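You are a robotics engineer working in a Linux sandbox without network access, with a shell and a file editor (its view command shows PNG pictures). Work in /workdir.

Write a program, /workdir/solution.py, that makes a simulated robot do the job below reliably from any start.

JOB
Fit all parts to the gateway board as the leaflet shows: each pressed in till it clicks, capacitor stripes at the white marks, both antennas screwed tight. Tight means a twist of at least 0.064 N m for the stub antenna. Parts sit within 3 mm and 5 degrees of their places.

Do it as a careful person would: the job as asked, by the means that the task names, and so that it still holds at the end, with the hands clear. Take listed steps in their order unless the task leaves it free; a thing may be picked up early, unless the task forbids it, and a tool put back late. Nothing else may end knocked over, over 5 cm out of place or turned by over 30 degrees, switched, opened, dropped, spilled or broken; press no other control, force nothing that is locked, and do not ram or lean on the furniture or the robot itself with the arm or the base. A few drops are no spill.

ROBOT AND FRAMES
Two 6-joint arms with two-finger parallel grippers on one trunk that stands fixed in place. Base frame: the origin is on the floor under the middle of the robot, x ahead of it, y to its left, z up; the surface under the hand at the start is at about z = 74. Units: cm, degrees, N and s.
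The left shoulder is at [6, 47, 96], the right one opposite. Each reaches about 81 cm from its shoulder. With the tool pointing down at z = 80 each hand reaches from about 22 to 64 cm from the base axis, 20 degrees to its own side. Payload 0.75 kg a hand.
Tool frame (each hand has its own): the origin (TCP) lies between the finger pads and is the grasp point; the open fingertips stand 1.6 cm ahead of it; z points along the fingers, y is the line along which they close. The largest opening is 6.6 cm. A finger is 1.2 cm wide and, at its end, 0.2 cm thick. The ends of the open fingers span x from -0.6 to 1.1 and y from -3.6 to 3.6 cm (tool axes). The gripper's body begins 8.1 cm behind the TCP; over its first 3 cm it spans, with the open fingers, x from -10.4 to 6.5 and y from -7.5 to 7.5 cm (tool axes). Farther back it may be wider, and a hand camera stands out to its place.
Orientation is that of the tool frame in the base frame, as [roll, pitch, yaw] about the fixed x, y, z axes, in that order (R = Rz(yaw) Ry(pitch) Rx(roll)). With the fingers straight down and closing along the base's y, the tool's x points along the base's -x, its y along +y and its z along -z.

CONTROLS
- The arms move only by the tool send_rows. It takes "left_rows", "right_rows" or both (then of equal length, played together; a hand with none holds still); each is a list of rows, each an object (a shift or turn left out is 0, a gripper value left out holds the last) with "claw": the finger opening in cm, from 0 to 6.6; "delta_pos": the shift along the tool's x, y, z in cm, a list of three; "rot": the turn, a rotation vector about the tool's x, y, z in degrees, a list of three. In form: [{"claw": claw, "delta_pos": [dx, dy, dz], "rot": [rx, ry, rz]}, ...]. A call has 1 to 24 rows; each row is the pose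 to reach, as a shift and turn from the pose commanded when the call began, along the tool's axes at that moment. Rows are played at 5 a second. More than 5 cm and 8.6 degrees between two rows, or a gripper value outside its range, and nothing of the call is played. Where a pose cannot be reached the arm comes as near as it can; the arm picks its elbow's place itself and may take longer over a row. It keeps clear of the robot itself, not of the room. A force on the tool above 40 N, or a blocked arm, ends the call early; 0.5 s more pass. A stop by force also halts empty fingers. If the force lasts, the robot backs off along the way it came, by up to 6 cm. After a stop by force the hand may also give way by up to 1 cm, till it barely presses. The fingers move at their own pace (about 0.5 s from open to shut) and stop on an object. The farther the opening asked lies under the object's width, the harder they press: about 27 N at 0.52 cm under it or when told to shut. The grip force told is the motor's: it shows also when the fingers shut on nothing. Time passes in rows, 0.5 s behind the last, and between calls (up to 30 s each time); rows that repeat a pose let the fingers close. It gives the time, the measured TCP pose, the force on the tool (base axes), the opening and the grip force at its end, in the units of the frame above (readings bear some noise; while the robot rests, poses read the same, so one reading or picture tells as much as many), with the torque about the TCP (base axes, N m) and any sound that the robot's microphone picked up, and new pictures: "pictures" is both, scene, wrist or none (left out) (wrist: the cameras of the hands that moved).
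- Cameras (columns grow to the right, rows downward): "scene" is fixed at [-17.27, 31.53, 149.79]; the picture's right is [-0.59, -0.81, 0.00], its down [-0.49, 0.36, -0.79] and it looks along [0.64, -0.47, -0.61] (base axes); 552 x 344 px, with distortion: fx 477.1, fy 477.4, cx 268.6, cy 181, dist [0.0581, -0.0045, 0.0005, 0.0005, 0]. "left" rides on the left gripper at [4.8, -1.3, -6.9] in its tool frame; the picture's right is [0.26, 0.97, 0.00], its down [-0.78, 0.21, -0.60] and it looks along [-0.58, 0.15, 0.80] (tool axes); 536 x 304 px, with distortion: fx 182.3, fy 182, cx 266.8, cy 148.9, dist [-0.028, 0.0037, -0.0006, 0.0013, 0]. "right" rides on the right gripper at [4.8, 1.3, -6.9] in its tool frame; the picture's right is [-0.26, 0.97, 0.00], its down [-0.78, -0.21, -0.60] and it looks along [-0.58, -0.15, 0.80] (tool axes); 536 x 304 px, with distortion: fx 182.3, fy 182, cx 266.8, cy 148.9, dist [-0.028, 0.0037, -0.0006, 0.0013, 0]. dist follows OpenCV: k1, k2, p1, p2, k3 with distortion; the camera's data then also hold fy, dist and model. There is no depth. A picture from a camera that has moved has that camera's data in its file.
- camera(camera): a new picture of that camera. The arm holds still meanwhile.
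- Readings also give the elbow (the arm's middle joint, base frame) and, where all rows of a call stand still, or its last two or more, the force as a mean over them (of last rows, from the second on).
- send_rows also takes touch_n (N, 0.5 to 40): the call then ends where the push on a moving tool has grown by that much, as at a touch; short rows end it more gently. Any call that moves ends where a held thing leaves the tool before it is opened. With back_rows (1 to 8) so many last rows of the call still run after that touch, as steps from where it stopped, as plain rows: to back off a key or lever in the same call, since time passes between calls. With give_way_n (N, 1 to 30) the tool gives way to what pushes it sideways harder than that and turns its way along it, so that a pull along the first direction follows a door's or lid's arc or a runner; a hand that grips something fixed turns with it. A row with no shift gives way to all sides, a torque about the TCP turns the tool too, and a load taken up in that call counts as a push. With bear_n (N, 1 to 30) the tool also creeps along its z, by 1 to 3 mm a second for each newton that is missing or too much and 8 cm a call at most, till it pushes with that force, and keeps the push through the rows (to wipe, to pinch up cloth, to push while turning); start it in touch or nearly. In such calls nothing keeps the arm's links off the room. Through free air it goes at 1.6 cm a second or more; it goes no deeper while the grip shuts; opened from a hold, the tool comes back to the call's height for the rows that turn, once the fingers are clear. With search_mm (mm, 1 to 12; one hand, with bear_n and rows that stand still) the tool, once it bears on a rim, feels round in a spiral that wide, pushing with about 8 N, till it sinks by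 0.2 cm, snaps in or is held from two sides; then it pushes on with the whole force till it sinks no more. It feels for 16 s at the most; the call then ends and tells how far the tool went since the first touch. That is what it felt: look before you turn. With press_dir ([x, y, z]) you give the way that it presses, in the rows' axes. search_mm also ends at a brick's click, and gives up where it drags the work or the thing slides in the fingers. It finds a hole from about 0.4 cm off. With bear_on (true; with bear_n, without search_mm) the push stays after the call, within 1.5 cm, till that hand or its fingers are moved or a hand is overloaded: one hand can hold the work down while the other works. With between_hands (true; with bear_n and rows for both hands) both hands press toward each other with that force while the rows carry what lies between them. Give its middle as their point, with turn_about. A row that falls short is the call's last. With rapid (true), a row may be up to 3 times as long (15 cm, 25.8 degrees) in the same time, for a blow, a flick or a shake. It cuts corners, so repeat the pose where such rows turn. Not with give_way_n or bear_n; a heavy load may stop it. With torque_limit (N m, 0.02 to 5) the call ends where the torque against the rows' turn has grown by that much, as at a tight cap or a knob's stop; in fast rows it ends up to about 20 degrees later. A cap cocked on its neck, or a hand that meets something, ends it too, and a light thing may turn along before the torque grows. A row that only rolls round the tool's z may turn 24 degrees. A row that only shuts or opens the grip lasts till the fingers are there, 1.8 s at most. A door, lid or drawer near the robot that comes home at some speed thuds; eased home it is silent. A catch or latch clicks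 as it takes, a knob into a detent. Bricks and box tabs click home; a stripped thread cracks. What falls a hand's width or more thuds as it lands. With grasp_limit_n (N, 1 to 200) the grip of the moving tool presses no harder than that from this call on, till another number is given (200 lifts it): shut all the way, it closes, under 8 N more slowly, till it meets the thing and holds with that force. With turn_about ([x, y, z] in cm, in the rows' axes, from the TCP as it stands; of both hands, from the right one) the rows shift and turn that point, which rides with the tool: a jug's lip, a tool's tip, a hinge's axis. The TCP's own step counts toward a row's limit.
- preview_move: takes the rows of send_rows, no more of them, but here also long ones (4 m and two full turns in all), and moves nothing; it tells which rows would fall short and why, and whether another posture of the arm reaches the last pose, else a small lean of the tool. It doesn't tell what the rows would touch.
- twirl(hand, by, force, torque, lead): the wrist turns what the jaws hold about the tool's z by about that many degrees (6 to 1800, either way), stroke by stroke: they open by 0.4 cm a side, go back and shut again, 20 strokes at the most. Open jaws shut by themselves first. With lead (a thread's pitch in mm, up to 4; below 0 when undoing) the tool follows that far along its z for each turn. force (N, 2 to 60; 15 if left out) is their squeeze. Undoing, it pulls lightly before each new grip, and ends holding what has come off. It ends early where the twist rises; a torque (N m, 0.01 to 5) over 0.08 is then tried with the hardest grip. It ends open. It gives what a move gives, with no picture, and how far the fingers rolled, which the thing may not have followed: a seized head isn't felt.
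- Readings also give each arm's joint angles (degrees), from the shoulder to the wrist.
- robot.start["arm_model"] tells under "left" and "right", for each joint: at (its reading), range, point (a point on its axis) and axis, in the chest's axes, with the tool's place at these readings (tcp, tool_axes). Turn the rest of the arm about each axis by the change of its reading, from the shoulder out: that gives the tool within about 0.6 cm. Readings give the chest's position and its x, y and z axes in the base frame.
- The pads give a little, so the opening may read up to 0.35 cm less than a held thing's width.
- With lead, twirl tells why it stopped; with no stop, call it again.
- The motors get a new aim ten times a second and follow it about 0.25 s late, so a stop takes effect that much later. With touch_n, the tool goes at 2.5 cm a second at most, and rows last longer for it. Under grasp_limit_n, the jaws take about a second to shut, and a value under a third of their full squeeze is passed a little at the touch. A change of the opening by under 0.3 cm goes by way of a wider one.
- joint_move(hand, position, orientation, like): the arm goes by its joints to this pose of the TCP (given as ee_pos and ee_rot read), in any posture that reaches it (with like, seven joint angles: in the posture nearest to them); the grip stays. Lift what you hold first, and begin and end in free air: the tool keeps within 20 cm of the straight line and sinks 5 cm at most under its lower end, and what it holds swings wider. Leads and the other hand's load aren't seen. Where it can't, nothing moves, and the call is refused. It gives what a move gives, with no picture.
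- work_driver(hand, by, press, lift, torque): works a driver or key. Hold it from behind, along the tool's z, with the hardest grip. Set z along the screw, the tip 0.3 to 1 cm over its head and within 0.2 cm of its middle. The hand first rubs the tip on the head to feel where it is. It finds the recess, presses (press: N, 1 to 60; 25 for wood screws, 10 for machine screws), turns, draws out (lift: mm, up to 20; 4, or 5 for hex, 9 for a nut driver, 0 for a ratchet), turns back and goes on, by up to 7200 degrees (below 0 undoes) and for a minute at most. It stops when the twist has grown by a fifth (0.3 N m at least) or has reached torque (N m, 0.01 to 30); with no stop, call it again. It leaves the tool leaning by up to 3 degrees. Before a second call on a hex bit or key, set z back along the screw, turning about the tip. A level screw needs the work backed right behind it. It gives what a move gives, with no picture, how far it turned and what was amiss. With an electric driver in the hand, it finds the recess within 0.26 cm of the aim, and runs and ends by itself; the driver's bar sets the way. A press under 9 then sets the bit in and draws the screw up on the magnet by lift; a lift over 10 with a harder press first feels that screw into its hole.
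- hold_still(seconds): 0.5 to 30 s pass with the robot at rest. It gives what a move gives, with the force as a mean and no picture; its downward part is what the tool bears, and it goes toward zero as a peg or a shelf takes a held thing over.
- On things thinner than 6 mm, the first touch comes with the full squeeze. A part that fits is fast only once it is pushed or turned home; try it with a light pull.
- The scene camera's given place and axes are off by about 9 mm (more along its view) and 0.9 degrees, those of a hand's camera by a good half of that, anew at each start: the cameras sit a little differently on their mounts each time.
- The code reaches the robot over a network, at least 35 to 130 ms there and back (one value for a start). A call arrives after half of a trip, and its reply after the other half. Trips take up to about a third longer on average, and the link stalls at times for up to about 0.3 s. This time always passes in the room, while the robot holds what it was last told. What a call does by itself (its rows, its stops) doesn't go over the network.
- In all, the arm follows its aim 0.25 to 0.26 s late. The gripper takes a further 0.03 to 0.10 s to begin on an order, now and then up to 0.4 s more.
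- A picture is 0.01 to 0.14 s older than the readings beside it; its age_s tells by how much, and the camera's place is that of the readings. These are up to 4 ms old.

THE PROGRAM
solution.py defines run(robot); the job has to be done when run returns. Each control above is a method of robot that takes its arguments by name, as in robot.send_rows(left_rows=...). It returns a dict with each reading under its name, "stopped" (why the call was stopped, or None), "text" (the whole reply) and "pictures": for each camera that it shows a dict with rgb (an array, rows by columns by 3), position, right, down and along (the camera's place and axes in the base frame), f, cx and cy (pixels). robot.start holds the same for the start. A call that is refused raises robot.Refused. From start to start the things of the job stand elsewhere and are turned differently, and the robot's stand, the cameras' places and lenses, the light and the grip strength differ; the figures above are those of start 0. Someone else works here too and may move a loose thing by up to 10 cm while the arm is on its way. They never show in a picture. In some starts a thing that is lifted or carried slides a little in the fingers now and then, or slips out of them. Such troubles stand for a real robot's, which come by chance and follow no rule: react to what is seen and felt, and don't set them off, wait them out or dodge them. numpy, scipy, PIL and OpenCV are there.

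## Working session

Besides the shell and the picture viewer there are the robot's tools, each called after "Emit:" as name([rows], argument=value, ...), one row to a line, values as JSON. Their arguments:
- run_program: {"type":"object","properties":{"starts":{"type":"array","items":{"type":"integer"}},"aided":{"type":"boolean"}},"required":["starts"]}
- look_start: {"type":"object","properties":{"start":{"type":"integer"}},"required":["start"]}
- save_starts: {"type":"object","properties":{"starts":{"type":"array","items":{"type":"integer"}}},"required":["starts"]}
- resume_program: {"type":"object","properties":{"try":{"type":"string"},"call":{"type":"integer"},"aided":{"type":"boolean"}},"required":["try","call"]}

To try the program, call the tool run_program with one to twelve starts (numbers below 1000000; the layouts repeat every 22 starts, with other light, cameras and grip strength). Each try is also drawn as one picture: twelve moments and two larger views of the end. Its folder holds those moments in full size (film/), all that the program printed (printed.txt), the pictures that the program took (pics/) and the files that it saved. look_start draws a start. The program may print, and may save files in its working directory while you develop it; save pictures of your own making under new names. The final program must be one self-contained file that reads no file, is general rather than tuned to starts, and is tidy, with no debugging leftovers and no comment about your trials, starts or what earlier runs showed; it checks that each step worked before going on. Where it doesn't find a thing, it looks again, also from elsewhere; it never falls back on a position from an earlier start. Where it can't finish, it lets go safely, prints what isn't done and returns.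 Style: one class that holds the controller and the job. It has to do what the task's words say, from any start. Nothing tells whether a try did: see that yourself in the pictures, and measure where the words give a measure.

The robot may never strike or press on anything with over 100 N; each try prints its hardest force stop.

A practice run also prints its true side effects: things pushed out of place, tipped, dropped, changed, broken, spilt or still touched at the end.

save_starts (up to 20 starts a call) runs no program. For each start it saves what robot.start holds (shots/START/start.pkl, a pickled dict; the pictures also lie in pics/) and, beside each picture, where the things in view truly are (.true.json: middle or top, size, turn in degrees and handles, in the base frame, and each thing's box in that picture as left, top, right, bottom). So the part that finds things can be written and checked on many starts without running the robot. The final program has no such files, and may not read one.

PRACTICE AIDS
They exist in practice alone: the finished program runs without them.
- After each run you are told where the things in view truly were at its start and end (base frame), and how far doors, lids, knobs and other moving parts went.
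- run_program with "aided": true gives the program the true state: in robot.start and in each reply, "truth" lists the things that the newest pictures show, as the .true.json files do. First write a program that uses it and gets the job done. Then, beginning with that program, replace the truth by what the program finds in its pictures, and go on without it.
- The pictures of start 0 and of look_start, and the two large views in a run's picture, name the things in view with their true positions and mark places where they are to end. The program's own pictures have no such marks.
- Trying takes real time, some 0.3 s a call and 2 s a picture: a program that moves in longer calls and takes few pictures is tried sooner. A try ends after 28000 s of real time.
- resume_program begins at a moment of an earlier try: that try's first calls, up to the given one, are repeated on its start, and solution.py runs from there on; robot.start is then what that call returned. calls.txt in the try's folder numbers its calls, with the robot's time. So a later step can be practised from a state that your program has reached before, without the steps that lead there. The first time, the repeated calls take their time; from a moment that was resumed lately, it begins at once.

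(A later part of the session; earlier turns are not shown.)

```bash
cd /workdir; tail -12 runs/014_start9/log.txt | cut -c1-200; grep -n "" runs/014_start1/log.txt | grep -v "look_from\|travel\|grip/look" | sed -n '1,175p' | cut -c1-210 | sed 's/^[0-9]*://'
```

```text
               ~~~~~~~^^^^^^^^^^^^^^^^^^^^
  File "solution.py", line 1581, in sweep
    view = self.look_from(*aim)
  File "solution.py", line 1522, in look_from
    self.travel(hand, q)
    ~~~~~~~~~~~^^^^^^^^^
  File "solution.py", line 1449, in travel
    raise Trouble("no free way for the %s hand" % hand)
RuntimeError: no free way for the right hand

CHECKPOINT 42 end cpu 18
real 74.97650241851807 cpu 17.563525381
  #1 t1.9 swing/locate_station l [29.64 46.98 98.62] z [ 0.01  0.   -1.  ] F [ 8. -1.  3.] w 6.59 0.1  
  #2 t3.8 swing/locate_station r [ 29.67 -47.04  98.67] z [ 0.01 -0.   -1.  ] F [8. 1. 2.] w 6.6 0.0  
PERCEIVE orange radio card [ 50.7 -59.7  75. ] up[-1.  0. -0.] m0.92; medium can [49.5 20.1 74.7] up[-0.    0.01  1.  ] m1.07; relay [53.7 -3.9 76.1] up[ 0. -0.  1.] m0.99; long can [61.   3.8 74.6] up[-0.  
CHECKPOINT 72 medium can cpu 53
PERCEIVE medium can [49.5 20.1 74.5] up[ 0.01 -0.02  1.  ] m1.29 ex (2.0s)
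CHECKPOINT 78 medium can cpu 55
PLAN medium can [49.5 20.1 74.5] up[ 0.01 -0.02  1.  ] m1.29 ex -> left None more1 slant 9>10 w2.90+1.4 tip[0.   0.12 0.48] y[ 1. -0.  0.] camup 0.2>0.2 (5.5s)
  #82 t169.1 go_over/pick l [ 2.18 50.49  1.7 ] z [-0.14 -0.07 -0.99] F [ 2. -1.  3.] w 6.59 0.1  
  #84 t171.1 grip/pick l [ 2.11 50.55  1.53] z [-0.14 -0.07 -0.99] F [ 3. -2.  3.] w 4.32 0.0  
  #85 t172.3 creep/pick l [ 2.14 50.43  0.43] z [-0.15 -0.07 -0.99] F [-13.   8.   3.] w 4.32 0.0  
  #86 t173.3 creep/pick l [ 2.22 50.48 -0.69] z [-0.14 -0.06 -0.99] F [-12.   7.   3.] w 4.32 0.0  
  #87 t174.1 creep/line_up l [ 2.04 50.41 -0.64] z [-0.15 -0.07 -0.99] F [-10.   6.   2.] w 4.32 0.1  
  #88 t175.0 creep/line_up l [ 2.22 50.4  -0.74] z [-0.15 -0.06 -0.99] F [-7.  5.  2.] w 4.32 0.0  
  #89 t175.8 creep/line_up l [ 2.21 50.37 -0.75] z [-0.15 -0.06 -0.99] F [ 4. -0. -1.] w 4.32 0.1  
  #90 t176.7 creep/line_up l [ 2.02 50.43 -0.73] z [-0.16 -0.06 -0.99] F [-1. -0.  0.] w 4.32 0.1  
  #91 t177.7 grip/pick l [ 2.01 50.46 -0.74] z [-0.16 -0.06 -0.99] F [ 0. -0.  0.] w 2.78 25.9  
  #92 t178.9 glide/pick l* [ 1.64 50.32  0.75] rv [  0.5  -1.7 118. ] F [ 4. -2. -5.] w 2.78 25.9  
REFIT [-0.03  0.01  0.05 -0.11  1.12  0.24] 
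  #97 t184.8 go_over/lay_down l* [-15.47  24.96  -1.14] rv [  0.2  -0.1 179.8] F [ 1. -2.  3.] w 2.77 25.5  
  #98 t185.8 creep/lay_down l* [-15.46  25.16  -1.93] rv [ -0.2  -0.2 179.9] F [ 1. -2.  4.] w 2.77 25.4  
  #99 t186.6 creep/lay_down l* [-15.44  25.19  -2.62] rv [   0.5    0.1 -180. ] F [ 0. -2.  4.] w 2.77 25.6  
  #100 t188.3 grip/let_go l* [-15.39  25.24  -2.65] rv [ -0.6  -0.2 179.9] F [ 0.  0. -0.] w 4.27 0.1  
  #101 t189.5 glide/let_go l [-15.48  25.67   2.66] z [ 0.01 -0.16 -0.99] F [ 0. -2. -5.] w 4.27 0.2  
CHECKPOINT 101 medium can cpu 61
PERCEIVE heat sink [49.6  3.4 75.8] up[ 1. -0. -0.] m0.49; long can [60.8  3.8 74.9] up[0.01 0.11 0.99] m1.30 ex lean (5.1s)
CHECKPOINT 109 medium can cpu 67
PLAN long can [60.8  3.8 74.9] up[0.01 0.11 0.99] m1.30 ex lean -> left None more1 slant 40>40 w4.90+1.4 tip[-0.36  0.    0.72] y[0. 1. 0.] camup 0.6>0.6 (2.5s)
  #113 t210.8 go_over/pick l [12.64 34.93  1.91] z [ 0.31 -0.55 -0.77] F [-2.  2.  4.] w 6.59 0.0  
  #115 t213.2 grip/pick l [12.7  34.88  1.91] z [ 0.32 -0.56 -0.77] F [ 1. -1.  3.] w 6.29 0.1  
  #116 t214.4 creep/pick l [12.49 34.78  0.35] z [ 0.32 -0.56 -0.76] F [ 3. -2.  3.] w 6.29 0.1  
  #117 t215.2 creep/line_up l [12.36 34.68  0.25] z [ 0.32 -0.57 -0.76] F [ 2. -1.  3.] w 6.29 0.1  
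  #118 t216.1 creep/line_up l [12.47 34.73  0.21] z [ 0.33 -0.57 -0.75] F [ 5. -2.  3.] w 6.29 0.1  
  #119 t217.1 creep/pick l [12.41 34.54 -0.4 ] z [ 0.31 -0.57 -0.76] F [-16.  10.   4.] w 6.29 0.1  
  #120 t217.9 creep/pick l [12.47 34.52 -0.84] z [ 0.33 -0.57 -0.75] F [2. 0. 5.] w 6.27 0.0  
  #121 t218.8 creep/line_up l [12.35 34.58 -0.81] z [ 0.32 -0.56 -0.76] F [-7.  5.  6.] w 6.29 0.9  
  #122 t219.7 creep/line_up l [12.39 34.57 -0.82] z [ 0.32 -0.56 -0.76] F [ 5. -1.  5.] w 6.23 0.0  
  #123 t220.7 grip/pick l [12.41 34.57 -0.86] z [ 0.32 -0.56 -0.76] F [ 4. -1.  4.] w 4.8 24.3  
  #124 t221.9 glide/pick l* [12.95 33.88  1.09] rv [  3.1   7.  127. ] F [14. -9. -6.] w 4.8 24.8  
REFIT [-0.04 -0.01  0.09  0.05  1.7   0.04] 
  #129 t227.9 go_over/lay_down l* [-13.83  34.08  -1.17] rv [ 0.2 -0.2 40. ] F [-9.  8.  4.] w 4.8 25.1  
  #130 t228.9 creep/lay_down l* [-13.71  33.99  -1.86] rv [-0.3 -0.4 40. ] F [-4.  5.  4.] w 4.8 24.5  
  #131 t229.9 creep/lay_down l* [-14.02  34.16  -2.71] rv [ 0.2  0.1 39.7] F [-9.  9.  5.] w 4.8 24.6  
  #132 t231.8 grip/let_go l* [-14.02  34.2   -2.73] rv [ 0.2  0.1 39.6] F [-1.  1.  0.] w 6.29 0.1  
  #133 t233.0 glide/let_go l [-13.54  34.89   2.21] z [-0.48 -0.38 -0.79] F [ 8. -8. -7.] w 6.29 0.1  
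CHECKPOINT 133 medium can cpu 70
PERCEIVE small can [ 43.9 -75.8  74.9] up[-0.12  0.12  0.99] m1.27 ex lean (2.3s)
CHECKPOINT 140 medium can cpu 73
PLAN small can [ 43.9 -75.8  74.9] up[-0.12  0.12  0.99] m1.27 ex lean -> right SH2 more0 slant 8>10 w2.70+1.4 tip[-0.   -0.12  0.48] y[-1.  0.  0.] camup 0.1>0.2 (1.3s)
  #144 t251.1 go_over/pick r [ -3.71 -45.77   2.15] z [-0.12  0.06 -0.99] F [-10.   7.   3.] w 6.6 0.0  
  #146 t253.0 grip/pick r [ -3.52 -45.88   2.12] z [-0.11  0.06 -0.99] F [-6.  5.  2.] w 4.07 0.1  
  #147 t254.3 creep/pick r [ -3.63 -45.58   0.79] z [-0.11  0.06 -0.99] F [ 2. -2.  4.] w 4.07 0.0  
  #148 t255.2 creep/line_up r [ -3.62 -45.63   0.62] z [-0.11  0.06 -0.99] F [ 0. -0.  4.] w 4.07 0.0  
  #149 t256.3 creep/pick r [ -3.73 -45.39  -0.4 ] z [-0.12  0.07 -0.99] F [-3.  3.  3.] w 4.07 0.1  
  #150 t257.1 creep/pick r [ -3.5  -45.72  -0.11] z [-0.11  0.06 -0.99] F [-10.   8.   3.] w 4.07 0.1  
  #151 t257.9 creep/line_up r [ -3.51 -45.67  -0.1 ] z [-0.11  0.07 -0.99] F [-6.  5.  1.] w 4.07 0.1  
  #152 t258.8 creep/line_up r [ -3.66 -45.58  -0.08] z [-0.12  0.07 -0.99] F [-2.  1.  0.] w 4.07 0.0  
  #153 t259.8 grip/pick r [ -3.8  -45.47  -0.06] z [-0.13  0.08 -0.99] F [-3.  3.  1.] w 2.56 26.0  
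  #154 t261.0 glide/pick r* [ -3.95 -45.69   1.25] rv [ 10.4   4.3 -52.2] F [-1.  1. -5.] w 2.56 25.9  
REFIT [-0.05 -0.02  0.06 -0.23  1.37  0.34] 
  #159 t266.7 go_over/insert r* [5.72 0.67 1.93] rv [-0.1 -0.1 90. ] F [2. 1. 3.] w 2.56 25.9  
REFIT [ 0.04  0.03 -0.1   0.03 -3.1   0.02] 
SIGHT_SOCKET seat [ 5.76  0.78 -0.01] fix [ 0.01 -0.01 -0.01 -0.11 -0.09  0.03] part-seat [-0.05 -0.14  2.01  0.09  3.03 -0.08] (0.2s)
  #161 t268.7 creep/insert r* [5.85 0.71 0.94] rv [ 0.1  0.3 89.9] F [2. 0. 3.] w 2.56 25.9  
REFIT [ 0.01 -0.01 -0.02  0.15 -0.67  0.04] 
SIGHT_SOCKET seat [ 5.74  0.79 -0.01] fix [-0.01  0.   -0.01 -0.11 -0.1  -0.07] part-seat [ 0.11 -0.07  0.95  0.1   0.91 -0.04] (0.2s)
  #163 t270.5 creep/line_up r* [5.8  0.82 0.71] rv [ 0.9  0.5 90.1] F [1. 1. 3.] w 2.56 25.7  
  #164 t271.4 creep/line_up r* [5.57 0.7  0.47] rv [ 1.   0.9 90.1] F [3. 1. 2.] w 2.56 25.2  
  #165 t272.2 creep/line_up r* [5.71 0.75 0.45] rv [ 0.8  0.3 89.7] F [4. 2. 2.] w 2.56 26.0  
  #166 t273.1 creep/line_up r* [5.82 0.88 0.47] rv [ 0.8 -0.1 90.1] F [2. 1. 2.] w 2.56 26.0  
  #167 t273.9 creep/insert r* [5.86 0.73 0.44] rv [-0.2  0.  89.8] F [3. 0. 4.] w 2.56 25.6  
  #168 t275.0 bear/insert r* [5.68 0.79 0.09] rv [-0.2  0.2 89.8] F [ 0. -1.  5.] w 2.56 25.5  
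  #169 t276.1 bear/insert r* [ 5.71  0.78 -0.05] rv [-0.2  0.3 89.9] F [ 1. -0.  7.] w 2.56 25.9  heard: snap
  #170 t277.1 bear/insert r* [ 5.71  0.79 -0.03] rv [-0.2  0.4 89.7] F [ 1.  1. -1.] w 2.56 25.8  
  #171 t278.9 grip/let_go r* [ 5.74  0.8  -0.03] rv [-0.2  0.3 89.8] F [2. 1. 0.] w 4.09 0.1  
  #172 t280.2 glide/let_go r [5.05 0.84 5.55] z [ 0.22 -0.   -0.98] F [-0.  1. -6.] w 4.09 0.0  
CHECKPOINT 173 medium can cpu 75
PERCEIVE medium can [32.6 -4.9 74.6] up[0.01 0.01 1.  ] m1.27 ex (1.8s)
CHECKPOINT 181 medium can cpu 78
PLAN medium can [32.6 -4.9 74.6] up[0.01 0.01 1.  ] m1.27 ex -> right SH1 more0 slant 1>0 w3.70+1.4 tip[0.   0.   0.48] y[0. 1. 0.] camup -0.0>0.0 (0.3s)
  #185 t295.8 go_over/pick r [-15.79  25.21   1.91] z [-0.01 -0.01 -1.  ] F [1. 2. 3.] w 6.59 0.1  
  #187 t297.9 grip/pick r [-15.77  25.15   1.85] z [-0.01 -0.01 -1.  ] F [0. 1. 3.] w 5.11 0.1  
  #188 t299.1 creep/pick r [-15.8   25.2    0.24] z [-0.01 -0.01 -1.  ] F [-3. -6.  3.] w 5.11 0.2  
  #189 t299.9 creep/line_up r [-15.71  25.23   0.19] z [-0.01 -0.01 -1.  ] F [-2. -2.  3.] w 5.11 0.1  
  #190 t301.1 creep/pick r [-15.77  25.44  -0.39] z [-0.01  0.   -1.  ] F [0. 2. 4.] w 5.11 0.0  
  #191 t302.0 creep/pick r [-15.67  25.31  -0.48] z [-0. -0. -1.] F [1. 2. 4.] w 5.11 0.1  
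  #192 t302.8 creep/line_up r [-15.8   25.13  -0.7 ] z [-0.01 -0.01 -1.  ] F [3. 4. 2.] w 5.11 0.1  
  #193 t303.7 creep/line_up r [-15.81  25.17  -0.76] z [-0.01 -0.01 -1.  ] F [0. 2. 3.] w 5.11 0.0  
  #194 t304.5 creep/line_up r [-15.68  25.28  -0.74] z [-0. -0. -1.] F [2. 3. 2.] w 5.11 0.0  
  #195 t305.3 creep/line_up r [-15.8   25.11  -0.78] z [-0.01 -0.01 -1.  ] F [-2. -0.  2.] w 5.11 0.0  
  #196 t306.3 grip/pick r [-15.81  25.19  -0.8 ] z [-0.01 -0.   -1.  ] F [1. 2. 2.] w 3.59 25.8  
  #197 t307.5 glide/pick r* [-15.32  25.21   0.88] rv [  -0.5   -0.4 -179.6] F [-0.  0. -6.] w 3.59 25.9  
REFIT [-0.02  0.   -0.13  0.62 -1.7  -0.57] 
  #202 t313.1 go_over/insert r* [5.91 5.93 1.95] rv [ -0.1  -0.1 180. ] F [4. 1. 4.] w 3.59 25.7  
REFIT [ 0.03 -0.   -0.07  0.62  1.12 -0.17] 
SIGHT_SOCKET seat [5.75 5.97 0.01] fix [-0.    0.    0.01  0.06 -0.18  0.04] part-seat [ 0.2  -0.03  1.99  0.69 -1.04  0.11] (0.2s)
  #204 t315.2 creep/insert r* [5.73 5.83 0.85] rv [   0.3   -0.2 -179.9] F [-13.  -6.   2.] w 3.59 25.6  
REFIT [ 0.02  0.01 -0.05  0.4   0.55  0.26] 
SIGHT_SOCKET seat [ 5.72  5.97 -0.  ] fix [-0.03  0.   -0.    0.04 -0.08 -0.03] part-seat [ 0.06 -0.12  0.91  0.26 -0.66 -0.09] (0.2s)
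  #206 t317.0 creep/line_up r* [5.69 5.99 0.89] rv [ -0.7  -0.9 179.8] F [-11.  -6.   2.] w 3.59 25.5  
  #207 t317.9 creep/line_up r* [5.7  5.99 0.85] rv [ -0.7  -0.9 179.9] F [-14.  -5.   2.] w 3.59 26.1  
  #208 t318.7 creep/insert r* [5.75 5.89 0.42] rv [ -0.4  -0.2 180. ] F [-13.  -8.   3.] w 3.59 25.5  
  #209 t319.5 creep/insert r* [5.83 5.98 0.05] rv [ -0.2   0.1 179.9] F [-14.  -8.   4.] w 3.59 25.9  heard: snap
  #210 t320.5 bear/insert r* [5.84 5.99 0.05] rv [ -0.2   0.1 179.9] F [-11.  -7.   4.] w 3.58 25.2  heard: pop
  #211 t321.6 grip/let_go r* [5.92 5.93 0.07] rv [ -0.5   0.3 179.9] F [-10.  -7.   5.] w 5.05 0.0  heard: snap
  #212 t322.8 glide/let_go r [5.49 5.99 5.12] z [ 0.   -0.03 -1.  ] F [-0. -0. -5.] w 5.11 0.0  
CHECKPOINT 213 medium can cpu 79
PERCEIVE long can [34.   4.2 74.6] up[ 0.01 -0.01  1.  ] m1.36 ex; antenna [49.9  3.3 75.3] up[ 1.   -0.    0.05] m1.00 (2.4s)
CHECKPOINT 221 medium can cpu 82
PLAN long can [34.   4.2 74.6] up[ 0.01 -0.01  1.  ] m1.36 ex -> right SH3 more0 slant 11>10 w4.90+1.4 tip[ 0.12 -0.    0.48] y[-0. -1.  0.] camup 0.2>0.2 (0.2s)
  #225 t342.8 go_over/pick r [-14.39  34.09   1.75] z [ 0.14  0.12 -0.98] F [-1. -2.  3.] w 6.57 0.0  
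  #227 t345.2 grip/pick r [-14.37  34.12   1.71] z [ 0.14  0.12 -0.98] F [0. 1. 3.] w 6.27 0.1  
  #228 t346.2 creep/pick r [-14.42  34.07   0.6 ] z [ 0.13  0.1  -0.99] F [ -8. -14.   2.] w 6.27 0.1  
  #229 t347.0 creep/line_up r [-14.19  33.94   0.56] z [ 0.13  0.1  -0.99] F [ -6. -11.   2.] w 6.27 0.0  
  #230 t348.1 creep/line_up r [-14.18  34.02   0.56] z [ 0.13  0.1  -0.99] F [-1. -2.  3.] w 6.27 0.1  
  #231 t348.9 creep/line_up r [-14.36  34.     0.51] z [ 0.12  0.1  -0.99] F [-3. -4.  2.] w 6.27 0.1  
  #232 t349.8 creep/line_up r [-14.21  33.8    0.51] z [ 0.13  0.09 -0.99] F [-3. -4.  2.] w 6.27 0.2  
  #233 t350.8 creep/pick r [-14.34  33.76  -0.55] z [ 0.13  0.1  -0.99] F [1. 3. 4.] w 6.27 0.1  
  #234 t351.8 creep/pick r [-14.27  33.84  -0.74] z [ 0.13  0.1  -0.99] F [ -7. -14.   3.] w 6.27 0.0  
  #235 t352.8 creep/line_up r [-14.27  34.01  -0.77] z [ 0.13  0.11 -0.99] F [ -6. -12.   3.] w 6.27 0.0  
  #236 t353.6 creep/line_up r [-14.14  34.03  -0.75] z [ 0.13  0.11 -0.98] F [-0. -1.  1.] w 6.27 0.0  
  #237 t354.5 creep/line_up r [-14.45  33.9   -0.81] z [ 0.12  0.1  -0.99] F [ -6. -11.   2.] w 6.27 0.0  
  #238 t355.3 creep/line_up r [-14.19  33.96  -0.72] z [ 0.13  0.1  -0.99] F [ -7. -15.   3.] w 6.27 0.0  
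  #239 t356.3 grip/pick r [-14.1   34.06  -0.72] z [ 0.13  0.11 -0.99] F [ -5. -10.   3.] w 4.77 26.9  
  #240 t357.6 glide/pick r* [-13.82  34.46   0.85] rv [-0.4  0.5 40.6] F [-2. -0. -6.] w 4.78 27.1  
REFIT [-0.06 -0.02  0.09  0.05  0.71  0.29] 
  #245 t364.4 go_over/insert r* [ 5.85 -5.1   1.82] rv [   0.    0. -180.] F [3. 1. 3.] w 4.8 26.5  
REFIT [-0.1   0.03  0.03  0.28 -5.46 -0.1 ] 
SIGHT_SOCKET seat [ 5.81 -5.16 -0.01] fix [ 0.06  0.   -0.01  0.05  0.05  0.02] part-seat [ 0.15  0.07  1.7  -0.26 -5.53  0.15] (0.2s)
  #247 t366.4 creep/insert r* [ 5.78 -5.09  0.96] rv [  -0.3    0.1 -179.9] F [-16.  -3.   1.] w 4.8 26.9  
REFIT [ 0.   -0.02  0.01  0.01 -0.5  -0.03] 
SIGHT_SOCKET seat [ 5.84 -5.18 -0.01] fix [ 0.09 -0.02 -0.01 -0.01  0.06 -0.02] part-seat [-0.02  0.09  0.98  0.1  -0.34  0.16] (0.2s)
  #249 t368.2 creep/line_up r* [ 5.9  -5.15  0.89] rv [   0.6   -0.  -179.8] F [-16.  -3.   2.] w 4.8 26.7  
  #250 t369.1 creep/line_up r* [ 6.03 -5.3   0.86] rv [ -1.1   0.8 179.6] F [3. 2. 0.] w 4.8 26.3  
  #251 t370.0 creep/line_up r* [ 5.76 -5.13  0.93] rv [  0.   0. 180.] F [-0.  0.  1.] w 4.8 26.8  
  #252 t370.8 creep/line_up r* [ 5.84 -5.25  0.88] rv [   0.4   -0.2 -179.6] F [-4.  0.  1.] w 4.8 26.7  
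  #253 t371.6 creep/insert r* [ 5.96 -5.07  0.67] rv [ -0.9  -0.3 179.9] F [ 0. -1.  4.] w 4.8 26.9  
  #254 t372.6 bear/insert r* [ 5.89 -5.08  0.34] rv [ -0.6  -0.1 179.7] F [-8. -2.  6.] w 4.8 26.2  
  #255 t373.8 bear/insert r* [ 5.88 -5.21 -0.11] rv [ -0.8  -0.1 179.6] F [6. 0. 6.] w 4.8 26.1  
  #256 t374.8 bear/insert r* [ 5.88 -5.24 -0.23] rv [ -0.3   0.  179.5] F [-2. -1. 11.] w 4.78 26.8  heard: snap
  #257 t375.8 bear/insert r* [ 5.83 -5.22 -0.11] rv [  0.2  -0.  179.5] F [-12.  -2.  -2.] w 4.77 26.9  
  #258 t377.2 grip/let_go r* [ 5.81 -5.19 -0.09] rv [  0.3  -0.2 179.4] F [-4. -1.  1.] w 6.28 0.1  
  #259 t378.4 glide/let_go r [ 6.2  -5.15  5.26] z [-0.27  0.01 -0.96] F [-1. -0. -6.] w 6.28 0.1  
CHECKPOINT 260 medium can cpu 83
CHECKPOINT 260 heat sink cpu 83
PERCEIVE heat sink [ 67.6 -52.6  74.9] up[-0.01 -0.01  1.  ] m0.83 ex (1.6s)
CHECKPOINT 267 heat sink cpu 85
PLAN heat sink [ 67.6 -52.6  74.9] up[-0.01 -0.01  1.  ] m0.83 ex -> right U1 more0 slant 20>20 w2.60+1.4 tip[0.   0.12 1.  ] y[-1.  0.  0.] camup -0.3>-0.3 (1.3s)
  #271 t396.9 go_over/pick r [ 19.63 -22.4    2.55] z [ 0.33 -0.09 -0.94] F [ 3. -1.  4.] w 6.57 0.0  
  #273 t398.9 grip/pick r [ 19.6  -22.36   2.32] z [ 0.32 -0.08 -0.94] F [3. 0. 3.] w 3.98 0.1  
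  #274 t400.1 creep/pick r [ 19.84 -22.59   1.11] z [ 0.33 -0.09 -0.94] F [-11.   1.   4.] w 3.98 0.1  
  #275 t401.0 creep/line_up r [ 19.55 -22.59   0.83] z [ 0.31 -0.09 -0.95] F [-18.   2.   3.] w 3.98 0.1  
  #276 t401.8 creep/line_up r [ 19.88 -22.56   0.93] z [ 0.33 -0.09 -0.94] F [-2.  1.  2.] w 3.98 0.0  
  #277 t402.6 creep/line_up r [ 19.62 -22.75   0.84] z [ 0.32 -0.1  -0.94] F [0. 0. 1.] w 3.98 0.1  
  #278 t403.6 creep/line_up r [ 19.57 -22.54   0.78] z [ 0.31 -0.09 -0.95] F [-12.   2.   1.] w 3.98 0.1  
  #279 t404.6 creep/pick r [ 19.65 -22.56  -0.01] z [ 0.32 -0.09 -0.94] F [4. 0. 3.] w 3.98 0.1  
  #280 t405.4 creep/pick r [ 19.61 -22.57  -0.11] z [ 0.32 -0.09 -0.94] F [-15.   0.   4.] w 3.98 0.0  
  #281 t406.2 creep/line_up r [ 19.75 -22.56  -0.2 ] z [ 0.33 -0.09 -0.94] F [-10.   0.   3.] w 3.98 0.1  
  #282 t407.1 creep/line_up r [ 19.77 -22.56  -0.2 ] z [ 0.33 -0.09 -0.94] F [-4.  1.  1.] w 3.98 0.2  
  #283 t407.9 creep/line_up r [ 19.63 -22.56  -0.25] z [ 0.32 -0.09 -0.94] F [-2.  1.  2.] w 3.98 0.1  
  #284 t408.9 grip/pick r [ 19.64 -22.7   -0.26] z [ 0.32 -0.09 -0.94] F [-1. -0.  1.] w 2.49 26.3  
  #285 t410.2 glide/pick r* [ 19.79 -22.74   0.95] rv [  -0.     0.  -106.1] F [ 8. -0. -6.] w 2.49 27.0  
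REFIT [-0.03 -0.02  0.03  0.28  0.45 -0.07] 
  #290 t416.2 go_over/insert r* [-0.1   3.8   2.08] rv [-0.2  0.2  0.2] F [2. 1. 4.] w 2.49 26.4  
REFIT [ 0.05 -0.01  0.08 -0.04  3.29  0.2 ] 
SIGHT_SOCKET seat [0.   3.85 0.05] fix [ 0.    0.05 -0.02 -0.21  0.1   0.05] part-seat [-0.12 -0.13  1.79 -3.27  0.15 -0.03] (0.2s)
  #292 t418.0 creep/insert r* [0.09 3.98 1.43] rv [-0.1 -0.1 -0.1] F [3. 1. 4.] w 2.49 26.9  
REFIT [ 0.01 -0.    0.01 -0.04  0.59  0.08] 
SIGHT_SOCKET seat [0.   3.83 0.08] fix [ 0.    0.03  0.01 -0.16 -0.08  0.  ] part-seat [ 0.06  0.16  1.33 -0.4   0.13 -0.28] (0.2s)
  #294 t419.8 creep/line_up r* [-0.18  3.74  1.22] rv [-1.2  0.4  0.2] F [-2.  1.  2.] w 2.49 26.1  
  #295 t420.6 creep/line_up r* [-0.02  3.74  1.14] rv [-1.3  0.1  0.3] F [-0. -0.  2.] w 2.49 26.7  
  #296 t421.5 creep/line_up r* [0.03 3.92 1.22] rv [-0.6  0.1  0. ] F [1. 2. 2.] w 2.49 26.1  
  #297 t422.4 creep/line_up r* [0.01 3.87 1.18] rv [-0.8  0.1  0. ] F [0. 2. 2.] w 2.49 26.3  
  #298 t423.3 creep/insert r* [0.06 3.89 0.84] rv [-0.6 -0.3  0.2] F [1. 1. 3.] w 2.49 25.9  
  #299 t424.3 creep/insert r* [0.09 3.92 0.16] rv [ 0.4 -0.1 -0.1] F [1. 2. 5.] w 2.49 26.6  
  #300 t425.3 bear/insert r* [0.09 3.92 0.13] rv [ 0.6 -0.2 -0.1] F [ 2.  2. 10.] w 2.49 26.7  
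```

```bash
cd /workdir; ls; ls src dev runs; wc -l src/*.py dev/dbg.py dev/x5.py; cat build.sh
```

```text
__pycache__
build.sh
dev
mont.py
pics
runs
shots
solution.py
src
start0
up.py
v
dev:
D6a.pkl
D6b.pkl
ba1.py
ba2.py
ba3.py
base0.py
cal.pkl
cal0.py
cal1.py
cal2.py
cal_012_start13.pkl
cal_012_start3.pkl
cal_013_start0.pkl
cal_013_start1.pkl
cal_013_start14.pkl
cal_013_start2.pkl
cal_013_start7.pkl
cal_013_start9.pkl
col.npy
cols0.pkl
cols1.pkl
crops.pkl
crops.py
dbg.py
ds.py
e1.py
e2.py
e3.py
e4.py
fing.pkl
fing.py
fits0.pkl
fits1.pkl
geo.py
learn.py
lib.py
log.txt
map1.py
map2.py
map3.py
o0.txt
o1.txt
phys0.py
rect.pkl
t1.py
t10.py
t11.py
t12.py
t13.py
t14.py
t15.py
t16.py
t17.py
t18.py
t19.py
t2.py
t20.py
t21.py
t22.py
t23.py
t24.py
t25.py
t26.py
t27.py
t28.py
t29.py
t3.py
t30.py
t31.py
t32.py
t33.py
t34.py
t35.py
t36.py
t4.py
t40.py
t41.py
t42.py
t43.py
t44.py
t45.py
t46.py
t47.py
t48.py
t49.py
t5.py
t5b.py
t6.py
t7.py
t8.py
t9.py
tt.py
x1.py
x2.py
x3.py
x4.py
x5.py

runs:
007_start0
012_start13
012_start3
013_start0
013_start1
013_start14
013_start2
013_start7
013_start9
014_start1
014_start9

src:
a_geo.py
b_model.py
b_parts.py
c_see.py
d_fit.py
e_plan.py
m_class.py
   180 src/a_geo.py
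   275 src/b_model.py
   170 src/b_parts.py
   203 src/c_see.py
   327 src/d_fit.py
    71 src/e_plan.py
   709 src/m_class.py
    73 dev/dbg.py
    31 dev/x5.py
  2039 total
#!/bin/bash
# build.sh [dev scripts...]: with scripts, a development build; without, the final program
cd /workdir
if [ $# -gt 0 ]; then cat src/[a-y]_*.py dev/dbg.py "$@" > solution.py; else cat src/[a-z]_*.py > solution.py; fi
python -m py_compile solution.py && wc -l solution.py
```

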